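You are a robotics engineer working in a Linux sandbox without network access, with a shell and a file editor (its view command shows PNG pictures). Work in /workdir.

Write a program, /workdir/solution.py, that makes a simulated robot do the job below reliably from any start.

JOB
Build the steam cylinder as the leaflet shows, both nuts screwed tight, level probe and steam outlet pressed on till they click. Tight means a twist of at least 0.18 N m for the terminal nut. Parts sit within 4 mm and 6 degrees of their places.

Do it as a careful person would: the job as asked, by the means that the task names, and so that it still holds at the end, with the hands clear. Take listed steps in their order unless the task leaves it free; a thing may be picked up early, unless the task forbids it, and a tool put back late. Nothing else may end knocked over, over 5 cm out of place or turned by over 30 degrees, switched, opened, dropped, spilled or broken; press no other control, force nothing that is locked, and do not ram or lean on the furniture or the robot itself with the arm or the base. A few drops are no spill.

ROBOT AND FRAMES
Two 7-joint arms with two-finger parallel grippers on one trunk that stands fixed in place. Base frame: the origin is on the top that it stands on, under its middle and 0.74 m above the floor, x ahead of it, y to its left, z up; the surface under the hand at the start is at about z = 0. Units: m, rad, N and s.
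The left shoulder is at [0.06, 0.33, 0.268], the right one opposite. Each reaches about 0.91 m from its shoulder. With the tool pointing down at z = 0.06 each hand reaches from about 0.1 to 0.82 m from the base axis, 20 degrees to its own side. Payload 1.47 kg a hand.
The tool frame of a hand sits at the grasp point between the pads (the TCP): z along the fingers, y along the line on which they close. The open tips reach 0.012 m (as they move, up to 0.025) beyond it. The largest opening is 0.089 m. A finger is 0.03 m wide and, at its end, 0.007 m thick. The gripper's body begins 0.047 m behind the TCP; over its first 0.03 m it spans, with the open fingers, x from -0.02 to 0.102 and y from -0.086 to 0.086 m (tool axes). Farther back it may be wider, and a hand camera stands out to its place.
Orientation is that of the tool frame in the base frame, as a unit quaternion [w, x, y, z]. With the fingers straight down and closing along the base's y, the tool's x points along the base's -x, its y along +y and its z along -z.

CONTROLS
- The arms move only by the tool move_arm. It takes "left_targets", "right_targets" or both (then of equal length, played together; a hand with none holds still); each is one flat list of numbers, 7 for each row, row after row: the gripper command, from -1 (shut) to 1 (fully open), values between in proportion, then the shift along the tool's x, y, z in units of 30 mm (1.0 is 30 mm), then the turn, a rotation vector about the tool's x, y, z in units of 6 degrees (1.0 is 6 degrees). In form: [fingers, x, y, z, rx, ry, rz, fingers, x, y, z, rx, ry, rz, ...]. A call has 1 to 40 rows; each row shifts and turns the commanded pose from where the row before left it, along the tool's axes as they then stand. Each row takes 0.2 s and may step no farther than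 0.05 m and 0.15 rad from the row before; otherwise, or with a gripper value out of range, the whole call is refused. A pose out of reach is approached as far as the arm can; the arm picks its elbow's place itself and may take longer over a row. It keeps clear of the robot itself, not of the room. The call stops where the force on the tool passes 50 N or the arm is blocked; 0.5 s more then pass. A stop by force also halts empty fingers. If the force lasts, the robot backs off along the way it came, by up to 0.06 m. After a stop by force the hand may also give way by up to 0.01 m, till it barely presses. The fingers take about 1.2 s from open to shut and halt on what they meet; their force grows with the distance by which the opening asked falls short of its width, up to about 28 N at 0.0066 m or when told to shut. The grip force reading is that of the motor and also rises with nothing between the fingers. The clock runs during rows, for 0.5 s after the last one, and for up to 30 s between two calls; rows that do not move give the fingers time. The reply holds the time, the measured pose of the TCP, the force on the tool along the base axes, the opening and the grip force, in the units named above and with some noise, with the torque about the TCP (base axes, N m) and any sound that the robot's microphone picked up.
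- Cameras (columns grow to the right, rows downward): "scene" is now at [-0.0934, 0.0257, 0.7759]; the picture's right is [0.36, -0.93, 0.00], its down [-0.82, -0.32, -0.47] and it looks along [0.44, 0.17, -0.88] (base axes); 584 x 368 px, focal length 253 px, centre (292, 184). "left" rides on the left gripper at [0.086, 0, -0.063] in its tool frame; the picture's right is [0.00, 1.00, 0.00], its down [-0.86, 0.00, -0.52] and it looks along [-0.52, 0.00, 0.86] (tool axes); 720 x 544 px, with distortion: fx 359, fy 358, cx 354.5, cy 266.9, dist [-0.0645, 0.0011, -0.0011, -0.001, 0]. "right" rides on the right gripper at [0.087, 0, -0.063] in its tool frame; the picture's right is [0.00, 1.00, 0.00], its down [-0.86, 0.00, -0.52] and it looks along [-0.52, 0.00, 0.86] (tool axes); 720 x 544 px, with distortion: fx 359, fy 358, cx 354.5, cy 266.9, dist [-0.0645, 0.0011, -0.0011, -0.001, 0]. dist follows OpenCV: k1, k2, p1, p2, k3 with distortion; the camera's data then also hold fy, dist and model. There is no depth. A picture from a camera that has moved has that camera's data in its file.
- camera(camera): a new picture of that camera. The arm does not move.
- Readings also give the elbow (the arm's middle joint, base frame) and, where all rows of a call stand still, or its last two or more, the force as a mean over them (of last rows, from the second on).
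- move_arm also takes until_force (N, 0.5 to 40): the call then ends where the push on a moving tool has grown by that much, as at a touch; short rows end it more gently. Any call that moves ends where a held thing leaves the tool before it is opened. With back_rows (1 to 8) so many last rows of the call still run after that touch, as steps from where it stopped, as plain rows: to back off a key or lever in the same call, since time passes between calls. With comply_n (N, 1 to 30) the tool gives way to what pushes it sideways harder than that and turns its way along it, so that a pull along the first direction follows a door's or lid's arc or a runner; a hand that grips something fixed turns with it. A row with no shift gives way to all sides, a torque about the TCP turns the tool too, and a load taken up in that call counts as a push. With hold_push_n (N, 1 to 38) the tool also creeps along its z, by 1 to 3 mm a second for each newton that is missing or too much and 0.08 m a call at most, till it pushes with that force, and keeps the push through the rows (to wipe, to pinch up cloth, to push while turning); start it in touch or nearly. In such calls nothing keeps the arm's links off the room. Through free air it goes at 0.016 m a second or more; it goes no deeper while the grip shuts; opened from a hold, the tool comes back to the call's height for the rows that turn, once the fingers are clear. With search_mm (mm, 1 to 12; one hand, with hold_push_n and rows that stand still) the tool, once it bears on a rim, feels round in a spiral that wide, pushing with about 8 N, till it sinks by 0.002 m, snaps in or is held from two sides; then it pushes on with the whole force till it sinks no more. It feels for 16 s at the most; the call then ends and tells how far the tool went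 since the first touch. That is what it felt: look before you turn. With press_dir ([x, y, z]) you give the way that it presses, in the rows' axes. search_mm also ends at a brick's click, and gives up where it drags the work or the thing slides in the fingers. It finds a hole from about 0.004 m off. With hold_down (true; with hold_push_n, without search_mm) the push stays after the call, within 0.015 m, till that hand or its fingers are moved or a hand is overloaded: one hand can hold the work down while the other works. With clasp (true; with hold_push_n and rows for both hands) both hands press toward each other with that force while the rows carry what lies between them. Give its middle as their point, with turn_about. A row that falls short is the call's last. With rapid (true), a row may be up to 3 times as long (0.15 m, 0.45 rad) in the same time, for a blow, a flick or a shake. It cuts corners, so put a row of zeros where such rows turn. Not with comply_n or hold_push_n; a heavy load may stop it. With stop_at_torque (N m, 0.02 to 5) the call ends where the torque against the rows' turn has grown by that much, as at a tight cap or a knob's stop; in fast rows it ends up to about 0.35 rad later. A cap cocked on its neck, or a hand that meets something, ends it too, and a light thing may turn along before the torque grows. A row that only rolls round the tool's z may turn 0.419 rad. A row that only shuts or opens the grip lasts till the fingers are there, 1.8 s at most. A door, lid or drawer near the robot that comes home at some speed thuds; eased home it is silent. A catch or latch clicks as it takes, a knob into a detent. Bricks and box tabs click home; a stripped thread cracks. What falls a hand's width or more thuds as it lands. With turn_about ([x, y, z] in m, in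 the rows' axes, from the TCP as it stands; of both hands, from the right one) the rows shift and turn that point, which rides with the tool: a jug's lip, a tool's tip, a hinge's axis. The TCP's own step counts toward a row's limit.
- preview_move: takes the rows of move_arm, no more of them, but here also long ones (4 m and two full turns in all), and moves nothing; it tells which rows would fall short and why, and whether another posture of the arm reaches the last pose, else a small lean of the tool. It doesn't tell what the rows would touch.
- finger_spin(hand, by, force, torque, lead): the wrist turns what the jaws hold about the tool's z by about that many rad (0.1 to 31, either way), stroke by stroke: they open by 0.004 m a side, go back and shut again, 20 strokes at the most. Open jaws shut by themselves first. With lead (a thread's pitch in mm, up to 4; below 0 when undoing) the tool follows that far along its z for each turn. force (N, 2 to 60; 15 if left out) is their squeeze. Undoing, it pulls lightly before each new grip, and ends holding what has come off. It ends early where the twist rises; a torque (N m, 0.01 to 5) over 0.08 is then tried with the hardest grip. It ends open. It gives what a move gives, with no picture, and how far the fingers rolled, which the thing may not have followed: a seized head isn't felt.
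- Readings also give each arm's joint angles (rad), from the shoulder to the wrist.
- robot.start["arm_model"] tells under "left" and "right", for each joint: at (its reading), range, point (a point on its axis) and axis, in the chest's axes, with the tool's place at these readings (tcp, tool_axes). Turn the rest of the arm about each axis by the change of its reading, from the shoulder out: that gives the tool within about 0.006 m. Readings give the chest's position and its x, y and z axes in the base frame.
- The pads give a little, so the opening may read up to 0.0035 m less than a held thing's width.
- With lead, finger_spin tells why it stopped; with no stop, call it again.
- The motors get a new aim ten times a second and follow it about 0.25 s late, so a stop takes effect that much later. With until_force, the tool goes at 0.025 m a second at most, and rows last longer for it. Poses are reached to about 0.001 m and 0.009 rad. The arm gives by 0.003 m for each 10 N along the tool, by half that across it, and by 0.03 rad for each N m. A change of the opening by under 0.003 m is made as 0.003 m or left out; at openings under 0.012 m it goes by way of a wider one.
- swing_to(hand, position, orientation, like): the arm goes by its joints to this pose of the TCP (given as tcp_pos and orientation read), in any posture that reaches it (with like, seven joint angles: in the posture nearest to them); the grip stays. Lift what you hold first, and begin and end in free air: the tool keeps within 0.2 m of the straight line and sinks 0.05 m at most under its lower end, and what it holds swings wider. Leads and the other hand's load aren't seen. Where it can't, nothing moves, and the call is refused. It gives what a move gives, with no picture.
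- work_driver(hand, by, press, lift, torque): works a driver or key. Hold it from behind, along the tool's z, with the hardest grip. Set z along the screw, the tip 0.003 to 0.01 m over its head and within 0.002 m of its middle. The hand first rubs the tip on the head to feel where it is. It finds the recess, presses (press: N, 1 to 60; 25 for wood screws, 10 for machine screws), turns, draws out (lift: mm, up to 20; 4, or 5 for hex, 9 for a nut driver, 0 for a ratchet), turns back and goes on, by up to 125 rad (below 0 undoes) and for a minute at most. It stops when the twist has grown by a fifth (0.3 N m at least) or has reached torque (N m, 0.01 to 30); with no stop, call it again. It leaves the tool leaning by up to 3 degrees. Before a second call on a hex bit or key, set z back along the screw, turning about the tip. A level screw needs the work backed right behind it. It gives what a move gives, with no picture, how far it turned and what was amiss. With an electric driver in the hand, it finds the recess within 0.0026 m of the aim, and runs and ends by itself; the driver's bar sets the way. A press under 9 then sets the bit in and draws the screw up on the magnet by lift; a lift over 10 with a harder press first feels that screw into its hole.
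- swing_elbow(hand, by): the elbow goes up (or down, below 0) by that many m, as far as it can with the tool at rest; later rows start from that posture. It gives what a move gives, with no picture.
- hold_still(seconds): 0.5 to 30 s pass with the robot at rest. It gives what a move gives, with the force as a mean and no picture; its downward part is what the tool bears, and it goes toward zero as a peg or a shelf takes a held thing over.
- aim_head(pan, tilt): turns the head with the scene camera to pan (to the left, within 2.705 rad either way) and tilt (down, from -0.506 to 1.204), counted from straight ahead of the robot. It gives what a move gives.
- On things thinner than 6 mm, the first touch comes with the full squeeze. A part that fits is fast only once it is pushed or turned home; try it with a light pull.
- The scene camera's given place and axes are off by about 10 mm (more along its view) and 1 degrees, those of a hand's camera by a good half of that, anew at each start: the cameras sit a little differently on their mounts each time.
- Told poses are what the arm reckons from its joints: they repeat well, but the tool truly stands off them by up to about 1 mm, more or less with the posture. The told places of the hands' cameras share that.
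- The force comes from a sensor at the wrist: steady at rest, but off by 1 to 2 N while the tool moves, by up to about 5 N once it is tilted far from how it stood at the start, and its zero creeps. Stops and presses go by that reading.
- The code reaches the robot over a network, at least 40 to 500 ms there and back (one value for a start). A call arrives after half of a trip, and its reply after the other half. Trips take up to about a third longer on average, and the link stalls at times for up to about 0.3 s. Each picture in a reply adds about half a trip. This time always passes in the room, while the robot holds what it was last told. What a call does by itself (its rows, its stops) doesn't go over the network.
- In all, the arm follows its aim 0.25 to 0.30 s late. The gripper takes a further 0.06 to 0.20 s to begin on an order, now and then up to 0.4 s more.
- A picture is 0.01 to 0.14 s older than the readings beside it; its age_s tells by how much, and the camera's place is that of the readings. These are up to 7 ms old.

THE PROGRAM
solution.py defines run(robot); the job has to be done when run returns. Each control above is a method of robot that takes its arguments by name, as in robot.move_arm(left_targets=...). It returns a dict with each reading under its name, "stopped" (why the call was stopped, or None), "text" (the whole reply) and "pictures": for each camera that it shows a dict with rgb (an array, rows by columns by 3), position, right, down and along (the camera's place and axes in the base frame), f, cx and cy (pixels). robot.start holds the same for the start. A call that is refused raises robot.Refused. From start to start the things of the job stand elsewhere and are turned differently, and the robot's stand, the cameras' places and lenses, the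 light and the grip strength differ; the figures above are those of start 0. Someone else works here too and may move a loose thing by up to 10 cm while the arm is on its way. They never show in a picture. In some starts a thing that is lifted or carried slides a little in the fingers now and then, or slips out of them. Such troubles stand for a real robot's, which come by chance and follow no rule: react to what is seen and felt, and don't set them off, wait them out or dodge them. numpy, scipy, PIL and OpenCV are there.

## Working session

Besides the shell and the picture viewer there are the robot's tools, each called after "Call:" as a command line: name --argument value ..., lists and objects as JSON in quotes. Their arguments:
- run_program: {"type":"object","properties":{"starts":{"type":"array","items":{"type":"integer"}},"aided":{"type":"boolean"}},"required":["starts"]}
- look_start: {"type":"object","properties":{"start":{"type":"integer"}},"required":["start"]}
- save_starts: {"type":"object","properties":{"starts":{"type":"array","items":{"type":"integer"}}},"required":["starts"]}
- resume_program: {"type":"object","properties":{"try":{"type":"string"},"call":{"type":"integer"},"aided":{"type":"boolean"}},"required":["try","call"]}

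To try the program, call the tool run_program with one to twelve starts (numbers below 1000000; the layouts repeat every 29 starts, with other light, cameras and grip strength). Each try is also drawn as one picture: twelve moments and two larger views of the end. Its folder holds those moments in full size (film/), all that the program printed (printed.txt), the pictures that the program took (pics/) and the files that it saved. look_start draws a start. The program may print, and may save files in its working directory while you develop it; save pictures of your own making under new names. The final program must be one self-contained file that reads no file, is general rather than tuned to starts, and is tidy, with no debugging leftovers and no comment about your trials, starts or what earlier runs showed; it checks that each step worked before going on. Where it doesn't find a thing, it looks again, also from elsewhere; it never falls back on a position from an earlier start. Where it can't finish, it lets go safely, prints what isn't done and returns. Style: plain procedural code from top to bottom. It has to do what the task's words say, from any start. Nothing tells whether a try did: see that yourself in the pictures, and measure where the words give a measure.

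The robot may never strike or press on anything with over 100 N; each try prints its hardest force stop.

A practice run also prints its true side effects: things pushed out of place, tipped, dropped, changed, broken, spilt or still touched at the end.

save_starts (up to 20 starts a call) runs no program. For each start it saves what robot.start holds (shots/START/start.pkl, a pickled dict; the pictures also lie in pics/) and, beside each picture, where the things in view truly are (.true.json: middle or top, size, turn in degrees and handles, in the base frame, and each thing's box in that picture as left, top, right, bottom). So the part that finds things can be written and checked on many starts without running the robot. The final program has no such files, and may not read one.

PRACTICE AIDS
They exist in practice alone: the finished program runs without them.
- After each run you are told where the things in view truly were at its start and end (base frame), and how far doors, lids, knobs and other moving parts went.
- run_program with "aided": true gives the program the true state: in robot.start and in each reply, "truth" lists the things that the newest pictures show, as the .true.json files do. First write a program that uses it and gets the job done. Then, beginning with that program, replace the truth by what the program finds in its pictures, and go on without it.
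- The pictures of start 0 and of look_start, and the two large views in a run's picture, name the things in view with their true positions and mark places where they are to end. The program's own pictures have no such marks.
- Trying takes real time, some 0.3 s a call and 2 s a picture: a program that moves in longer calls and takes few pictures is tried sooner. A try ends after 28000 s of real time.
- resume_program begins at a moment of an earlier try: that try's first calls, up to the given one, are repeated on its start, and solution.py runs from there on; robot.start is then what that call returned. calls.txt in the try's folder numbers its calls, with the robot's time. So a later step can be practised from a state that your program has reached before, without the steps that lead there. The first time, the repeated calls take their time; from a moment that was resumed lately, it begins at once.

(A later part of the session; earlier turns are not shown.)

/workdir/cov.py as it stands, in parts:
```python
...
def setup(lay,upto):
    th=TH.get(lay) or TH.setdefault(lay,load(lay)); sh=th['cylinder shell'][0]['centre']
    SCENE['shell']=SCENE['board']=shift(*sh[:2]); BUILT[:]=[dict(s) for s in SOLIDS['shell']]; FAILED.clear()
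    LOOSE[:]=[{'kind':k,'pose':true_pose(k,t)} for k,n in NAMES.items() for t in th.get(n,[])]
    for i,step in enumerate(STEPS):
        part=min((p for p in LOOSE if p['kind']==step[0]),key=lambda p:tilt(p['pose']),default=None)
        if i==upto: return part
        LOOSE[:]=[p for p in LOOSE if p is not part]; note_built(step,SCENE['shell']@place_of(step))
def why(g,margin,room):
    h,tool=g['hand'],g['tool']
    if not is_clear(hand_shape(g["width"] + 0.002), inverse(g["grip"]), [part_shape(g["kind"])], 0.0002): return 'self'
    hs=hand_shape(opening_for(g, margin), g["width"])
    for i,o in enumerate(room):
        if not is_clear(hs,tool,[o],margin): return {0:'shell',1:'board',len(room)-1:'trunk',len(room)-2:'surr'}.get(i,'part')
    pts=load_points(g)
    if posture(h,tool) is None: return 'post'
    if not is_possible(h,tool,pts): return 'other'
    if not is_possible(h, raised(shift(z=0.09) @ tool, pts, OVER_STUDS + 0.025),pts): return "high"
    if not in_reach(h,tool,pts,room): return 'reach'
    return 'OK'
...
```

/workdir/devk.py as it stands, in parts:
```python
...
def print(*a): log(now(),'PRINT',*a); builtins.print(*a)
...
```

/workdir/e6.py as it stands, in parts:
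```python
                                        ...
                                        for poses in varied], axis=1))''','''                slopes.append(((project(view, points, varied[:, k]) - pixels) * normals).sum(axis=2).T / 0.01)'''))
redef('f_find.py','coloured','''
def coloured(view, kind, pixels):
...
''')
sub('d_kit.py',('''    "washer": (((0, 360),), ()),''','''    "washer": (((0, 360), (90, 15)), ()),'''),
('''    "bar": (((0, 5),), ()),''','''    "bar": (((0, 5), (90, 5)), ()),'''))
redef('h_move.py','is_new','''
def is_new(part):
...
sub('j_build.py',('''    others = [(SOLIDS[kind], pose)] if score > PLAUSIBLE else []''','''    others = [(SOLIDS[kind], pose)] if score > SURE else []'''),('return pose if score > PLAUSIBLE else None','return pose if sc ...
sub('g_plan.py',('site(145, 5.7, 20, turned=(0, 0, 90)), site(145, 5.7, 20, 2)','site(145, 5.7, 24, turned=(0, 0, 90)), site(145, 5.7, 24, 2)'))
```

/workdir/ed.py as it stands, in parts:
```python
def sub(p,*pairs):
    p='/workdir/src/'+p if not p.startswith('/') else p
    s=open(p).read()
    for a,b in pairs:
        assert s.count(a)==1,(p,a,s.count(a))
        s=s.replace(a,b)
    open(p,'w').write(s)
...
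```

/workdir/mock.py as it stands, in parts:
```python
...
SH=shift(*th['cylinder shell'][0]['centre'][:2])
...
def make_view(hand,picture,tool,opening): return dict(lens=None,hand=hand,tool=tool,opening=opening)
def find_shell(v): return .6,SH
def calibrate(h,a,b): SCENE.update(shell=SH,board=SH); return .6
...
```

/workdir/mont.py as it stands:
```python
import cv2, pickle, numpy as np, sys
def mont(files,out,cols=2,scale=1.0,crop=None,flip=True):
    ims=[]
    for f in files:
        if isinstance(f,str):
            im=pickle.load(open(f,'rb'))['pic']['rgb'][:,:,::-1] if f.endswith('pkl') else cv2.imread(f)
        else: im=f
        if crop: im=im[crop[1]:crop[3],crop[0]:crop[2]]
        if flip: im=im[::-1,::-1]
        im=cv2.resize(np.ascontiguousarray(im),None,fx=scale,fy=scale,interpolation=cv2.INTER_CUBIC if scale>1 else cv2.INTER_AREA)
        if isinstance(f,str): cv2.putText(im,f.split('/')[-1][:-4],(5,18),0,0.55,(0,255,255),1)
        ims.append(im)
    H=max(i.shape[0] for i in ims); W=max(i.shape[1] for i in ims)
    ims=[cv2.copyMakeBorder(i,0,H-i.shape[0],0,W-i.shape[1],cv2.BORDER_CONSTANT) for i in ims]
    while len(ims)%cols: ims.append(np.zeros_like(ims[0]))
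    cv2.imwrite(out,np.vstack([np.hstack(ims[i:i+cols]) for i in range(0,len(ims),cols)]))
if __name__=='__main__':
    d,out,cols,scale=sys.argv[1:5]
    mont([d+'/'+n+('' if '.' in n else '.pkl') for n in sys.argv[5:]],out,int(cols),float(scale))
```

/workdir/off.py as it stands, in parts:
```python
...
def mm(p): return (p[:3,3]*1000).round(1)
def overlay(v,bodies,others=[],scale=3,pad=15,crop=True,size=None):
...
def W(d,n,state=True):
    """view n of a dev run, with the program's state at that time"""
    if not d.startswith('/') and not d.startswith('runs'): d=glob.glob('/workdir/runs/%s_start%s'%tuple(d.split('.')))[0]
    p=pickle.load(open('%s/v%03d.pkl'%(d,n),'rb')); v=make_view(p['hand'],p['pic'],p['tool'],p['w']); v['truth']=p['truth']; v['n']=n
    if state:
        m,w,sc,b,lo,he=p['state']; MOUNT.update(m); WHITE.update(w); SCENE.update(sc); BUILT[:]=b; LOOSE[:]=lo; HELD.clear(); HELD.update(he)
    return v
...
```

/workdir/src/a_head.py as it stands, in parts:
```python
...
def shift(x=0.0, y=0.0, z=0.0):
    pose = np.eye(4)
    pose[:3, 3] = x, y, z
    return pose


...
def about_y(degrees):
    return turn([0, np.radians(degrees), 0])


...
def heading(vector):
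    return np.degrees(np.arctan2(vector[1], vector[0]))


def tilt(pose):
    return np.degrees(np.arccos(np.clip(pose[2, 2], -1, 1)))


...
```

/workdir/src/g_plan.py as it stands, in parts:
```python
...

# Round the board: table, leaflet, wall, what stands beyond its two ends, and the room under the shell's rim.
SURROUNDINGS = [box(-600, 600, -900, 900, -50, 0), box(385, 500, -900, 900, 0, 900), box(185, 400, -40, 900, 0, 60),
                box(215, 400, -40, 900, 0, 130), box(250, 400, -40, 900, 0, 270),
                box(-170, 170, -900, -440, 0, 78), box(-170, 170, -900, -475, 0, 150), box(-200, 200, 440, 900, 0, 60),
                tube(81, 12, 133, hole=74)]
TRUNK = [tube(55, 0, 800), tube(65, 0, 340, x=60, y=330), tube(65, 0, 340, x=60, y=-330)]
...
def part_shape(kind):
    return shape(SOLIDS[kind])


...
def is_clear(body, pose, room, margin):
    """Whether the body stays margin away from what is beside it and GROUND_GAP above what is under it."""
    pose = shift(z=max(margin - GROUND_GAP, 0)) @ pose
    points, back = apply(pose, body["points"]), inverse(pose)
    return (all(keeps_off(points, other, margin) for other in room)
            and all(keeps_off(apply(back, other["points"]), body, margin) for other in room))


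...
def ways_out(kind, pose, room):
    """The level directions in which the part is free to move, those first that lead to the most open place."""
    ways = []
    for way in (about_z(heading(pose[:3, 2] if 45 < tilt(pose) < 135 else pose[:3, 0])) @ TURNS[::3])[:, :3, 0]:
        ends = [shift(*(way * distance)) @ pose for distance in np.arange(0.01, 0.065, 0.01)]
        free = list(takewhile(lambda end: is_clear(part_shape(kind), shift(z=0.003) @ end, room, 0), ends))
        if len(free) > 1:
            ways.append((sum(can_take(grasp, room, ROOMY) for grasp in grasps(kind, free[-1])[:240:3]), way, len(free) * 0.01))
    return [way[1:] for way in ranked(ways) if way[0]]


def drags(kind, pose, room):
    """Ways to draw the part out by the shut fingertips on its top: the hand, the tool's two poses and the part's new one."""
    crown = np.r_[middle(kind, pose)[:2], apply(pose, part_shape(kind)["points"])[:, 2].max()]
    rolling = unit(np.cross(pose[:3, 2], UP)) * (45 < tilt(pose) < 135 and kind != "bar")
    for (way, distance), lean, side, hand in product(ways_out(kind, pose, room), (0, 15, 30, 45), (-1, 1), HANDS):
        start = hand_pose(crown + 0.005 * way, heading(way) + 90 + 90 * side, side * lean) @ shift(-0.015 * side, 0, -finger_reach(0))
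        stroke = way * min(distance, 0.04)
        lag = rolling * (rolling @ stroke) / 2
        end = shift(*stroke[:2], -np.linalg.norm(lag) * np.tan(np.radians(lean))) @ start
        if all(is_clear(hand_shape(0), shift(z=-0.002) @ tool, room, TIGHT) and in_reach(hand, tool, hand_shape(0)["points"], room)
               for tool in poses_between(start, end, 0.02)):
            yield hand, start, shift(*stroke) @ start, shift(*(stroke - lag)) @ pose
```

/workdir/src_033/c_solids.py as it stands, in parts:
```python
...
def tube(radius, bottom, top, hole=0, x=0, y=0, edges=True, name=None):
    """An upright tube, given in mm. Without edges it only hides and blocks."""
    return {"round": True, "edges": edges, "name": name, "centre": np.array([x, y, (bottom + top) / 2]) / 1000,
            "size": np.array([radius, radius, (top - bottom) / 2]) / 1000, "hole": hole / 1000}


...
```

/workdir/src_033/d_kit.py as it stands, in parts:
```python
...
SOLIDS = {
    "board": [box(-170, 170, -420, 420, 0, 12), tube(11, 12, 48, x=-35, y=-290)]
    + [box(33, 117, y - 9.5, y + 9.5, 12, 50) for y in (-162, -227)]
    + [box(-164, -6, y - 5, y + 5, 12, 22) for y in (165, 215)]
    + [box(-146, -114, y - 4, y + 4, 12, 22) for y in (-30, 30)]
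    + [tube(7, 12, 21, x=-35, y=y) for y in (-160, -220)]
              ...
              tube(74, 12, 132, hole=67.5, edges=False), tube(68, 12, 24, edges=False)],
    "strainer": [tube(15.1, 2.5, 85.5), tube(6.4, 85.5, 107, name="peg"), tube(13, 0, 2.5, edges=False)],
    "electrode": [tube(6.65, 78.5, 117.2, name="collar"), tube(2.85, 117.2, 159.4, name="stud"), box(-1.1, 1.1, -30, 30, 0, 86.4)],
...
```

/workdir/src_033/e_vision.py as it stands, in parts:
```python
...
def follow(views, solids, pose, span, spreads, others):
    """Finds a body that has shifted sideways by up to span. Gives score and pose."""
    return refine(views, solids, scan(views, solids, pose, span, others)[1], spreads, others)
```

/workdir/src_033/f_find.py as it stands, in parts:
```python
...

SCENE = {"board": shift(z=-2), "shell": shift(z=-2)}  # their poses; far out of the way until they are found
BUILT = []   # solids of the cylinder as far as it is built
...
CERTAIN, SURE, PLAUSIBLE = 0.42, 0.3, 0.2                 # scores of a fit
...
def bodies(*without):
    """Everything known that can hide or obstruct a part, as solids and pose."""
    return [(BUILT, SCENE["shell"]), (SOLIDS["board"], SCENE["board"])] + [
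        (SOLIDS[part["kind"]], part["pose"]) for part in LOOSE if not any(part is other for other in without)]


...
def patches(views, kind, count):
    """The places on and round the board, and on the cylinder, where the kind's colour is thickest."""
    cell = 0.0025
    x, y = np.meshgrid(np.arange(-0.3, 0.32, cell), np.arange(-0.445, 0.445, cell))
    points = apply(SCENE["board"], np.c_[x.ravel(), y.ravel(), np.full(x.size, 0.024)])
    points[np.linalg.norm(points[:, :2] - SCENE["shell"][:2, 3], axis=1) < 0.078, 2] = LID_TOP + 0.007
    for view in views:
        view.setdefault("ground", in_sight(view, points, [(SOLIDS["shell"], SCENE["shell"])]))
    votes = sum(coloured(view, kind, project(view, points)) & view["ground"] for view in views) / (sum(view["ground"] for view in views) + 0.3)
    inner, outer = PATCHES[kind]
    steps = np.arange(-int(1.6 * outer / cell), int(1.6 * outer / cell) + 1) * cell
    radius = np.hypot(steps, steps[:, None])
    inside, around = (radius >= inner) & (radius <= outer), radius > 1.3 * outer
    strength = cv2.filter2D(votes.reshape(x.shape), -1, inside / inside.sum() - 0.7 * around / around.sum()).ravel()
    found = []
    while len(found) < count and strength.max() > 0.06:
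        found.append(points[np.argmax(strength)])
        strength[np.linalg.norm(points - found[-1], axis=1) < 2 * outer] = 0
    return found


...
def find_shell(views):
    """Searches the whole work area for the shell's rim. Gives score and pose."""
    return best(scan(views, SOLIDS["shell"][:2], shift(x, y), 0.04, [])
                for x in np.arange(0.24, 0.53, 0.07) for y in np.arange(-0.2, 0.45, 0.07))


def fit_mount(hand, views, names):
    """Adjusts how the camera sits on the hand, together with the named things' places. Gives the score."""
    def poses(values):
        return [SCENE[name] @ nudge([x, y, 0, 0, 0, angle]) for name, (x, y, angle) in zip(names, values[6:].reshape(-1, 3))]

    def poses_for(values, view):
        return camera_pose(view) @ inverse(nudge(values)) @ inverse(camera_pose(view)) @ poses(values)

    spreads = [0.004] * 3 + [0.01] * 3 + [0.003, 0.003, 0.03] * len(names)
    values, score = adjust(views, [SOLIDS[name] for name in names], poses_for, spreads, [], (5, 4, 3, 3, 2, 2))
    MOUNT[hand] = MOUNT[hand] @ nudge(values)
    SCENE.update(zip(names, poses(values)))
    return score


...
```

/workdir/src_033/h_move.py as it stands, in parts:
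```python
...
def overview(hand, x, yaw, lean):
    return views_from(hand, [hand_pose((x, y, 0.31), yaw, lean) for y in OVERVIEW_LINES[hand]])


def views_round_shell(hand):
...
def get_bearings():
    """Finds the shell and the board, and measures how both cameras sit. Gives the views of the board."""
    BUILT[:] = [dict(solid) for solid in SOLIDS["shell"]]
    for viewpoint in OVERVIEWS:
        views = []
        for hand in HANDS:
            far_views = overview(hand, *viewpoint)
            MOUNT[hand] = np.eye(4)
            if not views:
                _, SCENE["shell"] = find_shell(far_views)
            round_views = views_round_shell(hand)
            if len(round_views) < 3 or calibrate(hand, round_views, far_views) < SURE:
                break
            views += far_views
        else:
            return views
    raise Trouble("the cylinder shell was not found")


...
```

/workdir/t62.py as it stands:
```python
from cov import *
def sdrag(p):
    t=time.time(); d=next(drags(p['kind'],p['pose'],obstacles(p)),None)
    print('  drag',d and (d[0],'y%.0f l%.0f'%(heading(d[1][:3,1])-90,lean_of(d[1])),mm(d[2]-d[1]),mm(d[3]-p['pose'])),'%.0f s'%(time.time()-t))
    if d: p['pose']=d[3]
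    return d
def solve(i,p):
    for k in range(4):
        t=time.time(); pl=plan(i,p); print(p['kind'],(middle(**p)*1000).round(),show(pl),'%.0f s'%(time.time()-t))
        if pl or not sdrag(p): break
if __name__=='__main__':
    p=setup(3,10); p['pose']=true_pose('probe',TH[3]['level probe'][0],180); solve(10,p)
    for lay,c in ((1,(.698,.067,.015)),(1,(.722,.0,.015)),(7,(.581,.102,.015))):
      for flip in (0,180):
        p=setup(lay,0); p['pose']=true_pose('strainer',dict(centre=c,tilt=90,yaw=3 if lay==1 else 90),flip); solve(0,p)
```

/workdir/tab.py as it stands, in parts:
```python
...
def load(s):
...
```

View /workdir/o.png

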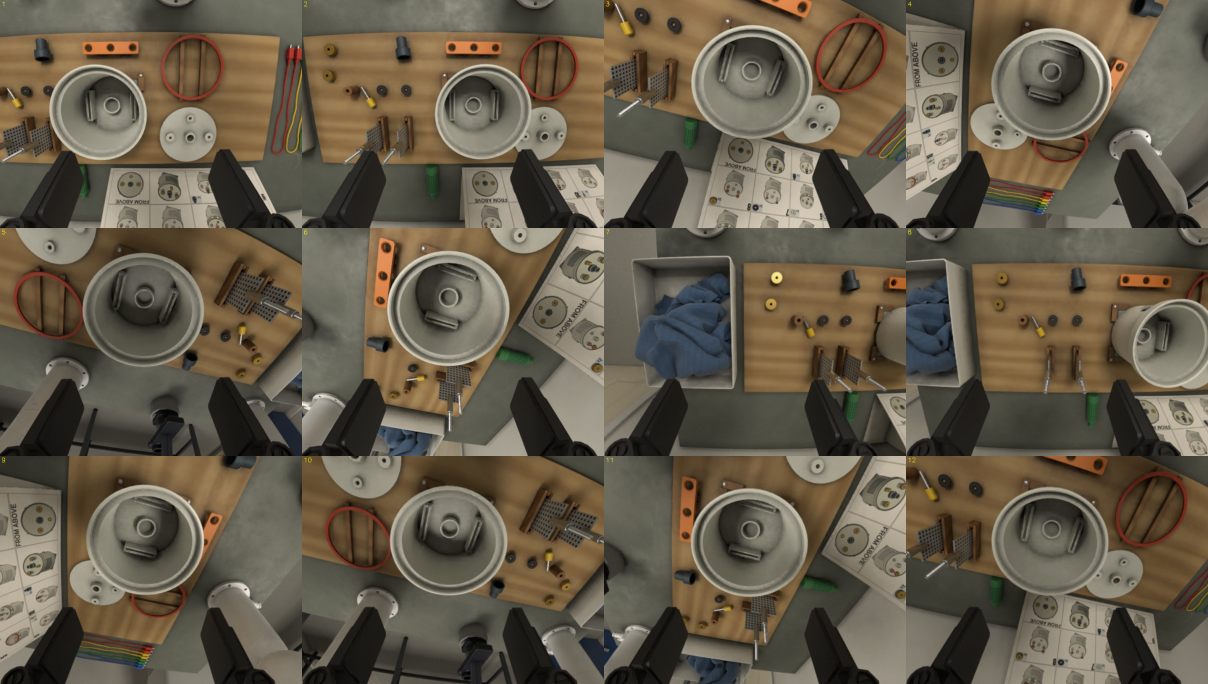

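```bash
cd /workdir && cat > t65.py <<'E'
from off import *
from tab import load
SOLIDS['leaflet']=[box(0,1,-210,210,0,297)]
ims=[]
for d in sorted(glob.glob('runs/032_*')+glob.glob('runs/031_*')):
    lay=int(d.split('start')[1])%29; th=load(lay)
    vs=[W(d,n) for n in range(1,14)][:12]; far=[vs[i] for i in (0,1,6,7)]
    t0=time.time()
    others=[(SOLIDS['shell'],SCENE['shell'])]
    s,p=follow(far,SOLIDS['leaflet'],SCENE['board']@shift(.19,.225)@about_y(27),.055,(3,3,.5,.1,3,2),others)
    tr=th.get('cylinder leaflet')
    print(d[-8:],'%.2f'%s,mm(p),'tilt %.1f'%tilt(p),'%.1f'%heading(p[:3,0]),tr and (tr[0]['centre'][:2],tr[0]['yaw']),'%.1f s'%(time.time()-t0))
    if len(ims)<4: ims.append(overlay(far[1],[(SOLIDS['leaflet'],p)],others,scale=.8,crop=False))
mont(ims,'o.png',2,1,flip=False)
E
python3 t65.py
```

```text
start204 0.64 [541.5 344.4   5.9] tilt 30.3 -0.1 ([0.637, 0.345], -90.0) 0.1 s
start207 0.83 [546.3 402.6   5.8] tilt 30.5 1.4 ([0.644, 0.403], -89.0) 0.0 s
start210 0.84 [546.7 368.7   3.6] tilt 29.5 -1.2 ([0.641, 0.367], -91.0) 0.0 s
start213 0.70 [541.1 301.9   6.2] tilt 30.2 0.3 ([0.639, 0.303], -89.0) 0.1 s
start214 0.60 [539.8 296.8   5.5] tilt 30.0 -0.1 ([0.637, 0.295], -90.0) 0.1 s
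start215 0.76 [540.9 395.2   4.5] tilt 29.7 0.2 ([0.637, 0.395], -90.0) 0.1 s
start219 0.75 [551.1 353.4   6.7] tilt 30.7 0.9 None 0.1 s
start220 0.82 [539.1 295.5   6.6] tilt 30.6 -0.1 ([0.637, 0.295], -90.0) 0.1 s
start222 0.86 [545.8 432.    5.8] tilt 30.4 1.5 ([0.643, 0.434], -89.0) 0.0 s
start228 0.70 [541.2 395.5   3.8] tilt 29.4 0.4 None 0.0 s
start230 0.82 [539.6 394.8   5.7] tilt 30.2 0.1 ([0.637, 0.395], -90.0) 0.0 s
start231 0.71 [548.6 448.    5.3] tilt 30.5 -0.9 ([0.645, 0.448], -91.0) 0.0 s
2_start0 0.81 [545.7 385.6   5.9] tilt 30.3 -0.2 ([0.642, 0.385], -90.0) 0.0 s
2_start2 0.71 [544.1 380.    6.6] tilt 31.0 1.1 ([0.642, 0.383], -89.0) 0.0 s
_start30 0.79 [540.4 345.3   6.5] tilt 30.8 -0.0 ([0.637, 0.345], -90.0) 0.0 s
_start33 0.59 [548.7 401.3   5.5] tilt 30.2 0.9 ([0.644, 0.403], -89.0) 0.0 s
_start36 0.69 [544.7 369.7   4.9] tilt 30.2 -0.7 ([0.641, 0.367], -91.0) 0.0 s
_start39 0.84 [542.7 301.6   5.4] tilt 30.5 0.9 ([0.639, 0.303], -89.0) 0.1 s
_start40 0.71 [539.8 294.7   6.4] tilt 30.1 -0.4 ([0.637, 0.295], -90.0) 0.1 s
_start44 0.52 [535.5 300.8  -6.3] tilt 20.5 -0.1 None 0.0 s
_start45 0.79 [548.8 353.8   5.8] tilt 30.5 0.9 None 0.0 s
_start54 0.82 [539.6 394.9   6.3] tilt 30.6 -0.0 None 0.0 s
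2_start6 0.83 [540.4 382.4   6.9] tilt 30.8 0.1 ([0.638, 0.382], -90.0) 0.0 s
2_start9 0.85 [540.4 395.3   5.5] tilt 30.1 0.2 None 0.0 s
```

```bash
cd /workdir && python3 - <<'E'
from ed import *
sub('d_kit.py',('''    "strainer": [tube(15.1,''','''    "leaflet": [box(0, 1, -210, 210, 0, 297), box(1, 170, -210, 210, 0, 297, edges=False)],
    "strainer": [tube(15.1,'''))
sub('f_find.py',('''SCENE = {"board": shift(z=-2), "shell": shift(z=-2)}  # their poses; far out of the way until they are found''',
'''SCENE = {name: shift(z=-2) for name in ("board", "shell", "leaflet")}  # their poses; far out of the way until they are found'''),
('''    return [(BUILT, SCENE["shell"]), (SOLIDS["board"], SCENE["board"])] + [''','''    return [(BUILT, SCENE["shell"]), (SOLIDS["board"], SCENE["board"]), (SOLIDS["leaflet"], SCENE["leaflet"])] + ['''),
('np.meshgrid(np.arange(-0.3, 0.32, cell), np.arange(-0.445, 0.445, cell))','np.meshgrid(np.arange(-0.33, 0.385, cell), np.arange(-0.445, 0.445, cell))'),
('''def fit_mount(''','''def find_leaflet(views):
    """Measures where the leaflet leans behind the board. If that fails, it is taken to stand well into the work area."""
    expected = SCENE["board"] @ shift(0.188, 0.22, 0.005) @ about_y(30)
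    score, pose = follow(views, SOLIDS["leaflet"], expected, 0.07, (3, 3, 0.5, 0.1, 0.5, 2), [(BUILT, SCENE["shell"])])
    SCENE["leaflet"] = pose if score > CERTAIN else shift(y=-0.05) @ expected


def fit_mount('''))
sub('g_plan.py',('''# Round the board: table, leaflet, wall, what stands beyond its two ends, and the room under the shell's rim.
SURROUNDINGS = [box(-600, 600, -900, 900, -50, 0), box(385, 500, -900, 900, 0, 900), box(185, 400, -40, 900, 0, 60),
                box(215, 400, -40, 900, 0, 130), box(250, 400, -40, 900, 0, 270),
                box(-170, 170, -900, -440, 0, 78), box(-170, 170, -900, -475, 0, 150), box(-200, 200, 440, 900, 0, 60),
                tube(81, 12, 133, hole=74)]''','''# Round the board: table, wall, what stands beyond its two ends, and the room under the shell's rim.
SURROUNDINGS = [box(-600, 600, -900, 900, -50, 0), box(385, 500, -900, 900, 0, 900), box(-170, 170, -900, -440, 0, 78),
                box(-170, 170, -900, -475, 0, 150), box(-200, 200, 440, 900, 0, 60), tube(81, 12, 133, hole=74)]'''),
('''    ways = []
    for way in (about_z''','''    ways, body = [], part_shape(kind)
    apart = [other for other in room if is_clear(body, shift(z=0.003) @ pose, [other], -0.002)]
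    for way in (about_z'''),
("is_clear(part_shape(kind), shift(z=0.003) @ end, room, 0), ends","is_clear(body, shift(z=0.003) @ end, apart, 0), ends"),
('''    for (way, distance), lean, side, hand in product(ways_out(kind, pose, room), (0, 15, 30, 45), (-1, 1), HANDS):
''','''    crowns = [crown] + [crown + side * pose[:3, 2] for side in (-0.03, 0.03) if kind == "strainer"]
    for (way, distance), lean, crown, side, hand in product(ways_out(kind, pose, room), (0, 15, 30, 45), crowns, (-1, 1), HANDS):
'''))
sub('h_move.py',('''        else:
            return views
''','''        else:
            find_leaflet(views)
            return views
'''),('"""Finds the shell and the board, and measures','"""Finds the shell, the board and the leaflet, and measures'))
sub('/workdir/cov.py',("BUILT[:]=[dict(s)","lf=th.get('cylinder leaflet'); SCENE['leaflet']=shift(sh[0]+.188,lf[0]['centre'][1] if lf else sh[1]+.22,.005)@about_y(30); BUILT[:]=[dict(s)"),("{0:'shell',1:'board',","{0:'shell',1:'board',2:'leaflet',"))
sub('/workdir/mock.py',("def find_shell(v)","def find_leaflet(v): SCENE['leaflet']=SH@shift(.188,th['cylinder leaflet'][0]['centre'][1]-SH[1,3] if 'cylinder leaflet' in th else .22,.005)@about_y(30)\ndef find_shell(v)"))
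s=open('t65.py').read()
i=s.index('    s,p=follow'); j=s.index('    tr=th.get')
open('t65.py','w').write((s[:i]+"    find_leaflet(far); p=SCENE['leaflet']; s=0\n"+s[j:]).replace("SOLIDS['leaflet']=[box(0,1,-210,210,0,297)]\n",""))
E
python3 t65.py | awk '{printf "%s %s %s %s %s %s; ",$1,$3,$4,$8,$10,$11}'; echo; python3 t62.py
```

```text
start204 [541.6 344.4 -0.1 0.345], -90.0); start207 [546.2 402.6 30.3 ([0.644, 0.403],; start210 [545.8 368.7 30.0 ([0.641, 0.367],; start213 [541. 301.7 0.3 0.303], -89.0); start214 [539. 295.8 -0.2 0.295], -90.0); start215 [540.5 395. 0.2 0.395], -90.0); start219 [551.1 353.5 0.9 0.1 s; start220 [539.1 295.5 -0.1 0.295], -90.0); start222 [545.7 431.9 1.4 0.434], -89.0); start228 [540.6 395.4 29.8 None 0.1; start230 [539.6 394.7 0.1 0.395], -90.0); start231 [548.2 448. 30.2 ([0.645, 0.448],; 2_start0 [545.6 385.6 -0.2 0.385], -90.0); 2_start2 [544.2 379.9 1.1 0.383], -89.0); _start30 [540.5 345.3 0.0 0.345], -90.0); _start33 [548.7 401.2 0.9 0.403], -89.0); _start36 [544.4 369.5 -0.7 0.367], -91.0); _start39 [542.6 301.6 1.0 0.303], -89.0); _start40 [539.6 294.5 -0.4 0.295], -90.0); _start44 [542.7 274.8 30.0 None 0.1; _start45 [548.7 353.8 30.2 None 0.1; _start54 [539.6 394.9 0.0 0.1 s; 2_start6 [540.4 382.3 30.3 ([0.638, 0.382],; 2_start9 [540.1 395.2 30.1 None 0.0; 
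probe [ 165. -110.    8.] left y-251 l0 w16.0 open21 pad[ 8.   0.  21.7] -> [ 413.1 -211.9   20. ] t90 3 s
strainer [699.  57.  15.] None 24 s
  drag ('left', 'y3 l15', array([-39.9,  -2.1,   0. ]), array([-20.,  -1.,   0.])) 1 s
strainer [679.  56.  15.] left y-267 l0 w30.2 open44 pad[ 0.   0.  18.1] -> [ 413.9 -261.1   27.1] t90 13 s
strainer [697.  77.  15.] None 24 s
  drag ('left', 'y48 l30', array([-26.8, -29.7,   0. ]), array([-12.6, -29. ,   0. ])) 1 s
strainer [685.  48.  15.] right y-87 l0 w12.8 open27 pad[ 8.   0.  16.2] -> [ 413.9 -261.1   27.1] t90 12 s
strainer [723. -10.  15.] None 22 s
  drag None 0 s
strainer [721.  10.  15.] None 18 s
  drag None 1 s
strainer [591. 102.  15.] left y-180 l-15 w30.2 open44 pad[ 0.   0.  14.7] -> [ 413.9 -211.1   27.1] t90 9 s
strainer [571. 102.  15.] left y-0 l0 w12.8 open27 pad[ 8.   0.  16.2] -> [ 413.9 -211.1   27.1] t90 9 s
```

```bash
cd /workdir && ls && wc -l src/*.py
```

```text
__pycache__
a.txt
a0.txt
allmock.sh
b.txt
b0.txt
build.py
cal.pkl
calL0.npy
cov.py
dev.py
dev2.py
devinj.py
devk.py
e1.py
e2.py
e3.py
e4.py
e5.py
e6.py
e7.py
e8.py
ed.py
final.py
fits_false.pkl
fits_true.pkl
gs.py
loader.py
loader_inj.py
m1.pkl
m1.py
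m2.pkl
m2.py
meas.py
mock.py
mont.py
o.png
odd.pkl
off.py
pics
reg.pkl
reg.py
runs
shots
solution.py
src
src_021
src_023
src_026
src_027
src_028
src_029
src_031
src_033
st.pkl
st.txt
st30.pkl
st33.pkl
st36.pkl
st39.pkl
st40.pkl
st44.pkl
st45.pkl
st54.pkl
start0
t1.py
t10.py
t11.py
t12.py
t13.py
t14.py
t2.py
t20.py
t21.out
t21.py
t22.py
t23.py
t24.py
t25.py
t26.py
t27.py
t28.py
t29.py
t3.py
t30.py
t31.py
t32.py
t33.py
t34.py
t35.py
t36.py
t37.py
t38.py
t39.py
t4.py
t40.py
t41.py
t42.py
t43.py
t44.py
t45.py
t46.py
t47.py
t48.pkl
t48.py
t49.py
t5.py
t50.py
t51.py
t52.py
t53.py
t54.py
t55.py
t56.py
t57.py
t58.py
t59.py
t6.py
t60.py
t61.py
t62.py
t63.py
t64.py
t65.py
t7.py
t8.py
t8h.py
t9.py
t_ik.py
tab.py
v
   97 src/a_head.py
  154 src/b_motion.py
  107 src/c_solids.py
   87 src/d_kit.py
  158 src/e_vision.py
  280 src/f_find.py
  266 src/g_plan.py
  244 src/h_move.py
  127 src/i_handle.py
  226 src/j_build.py
 1746 total
```

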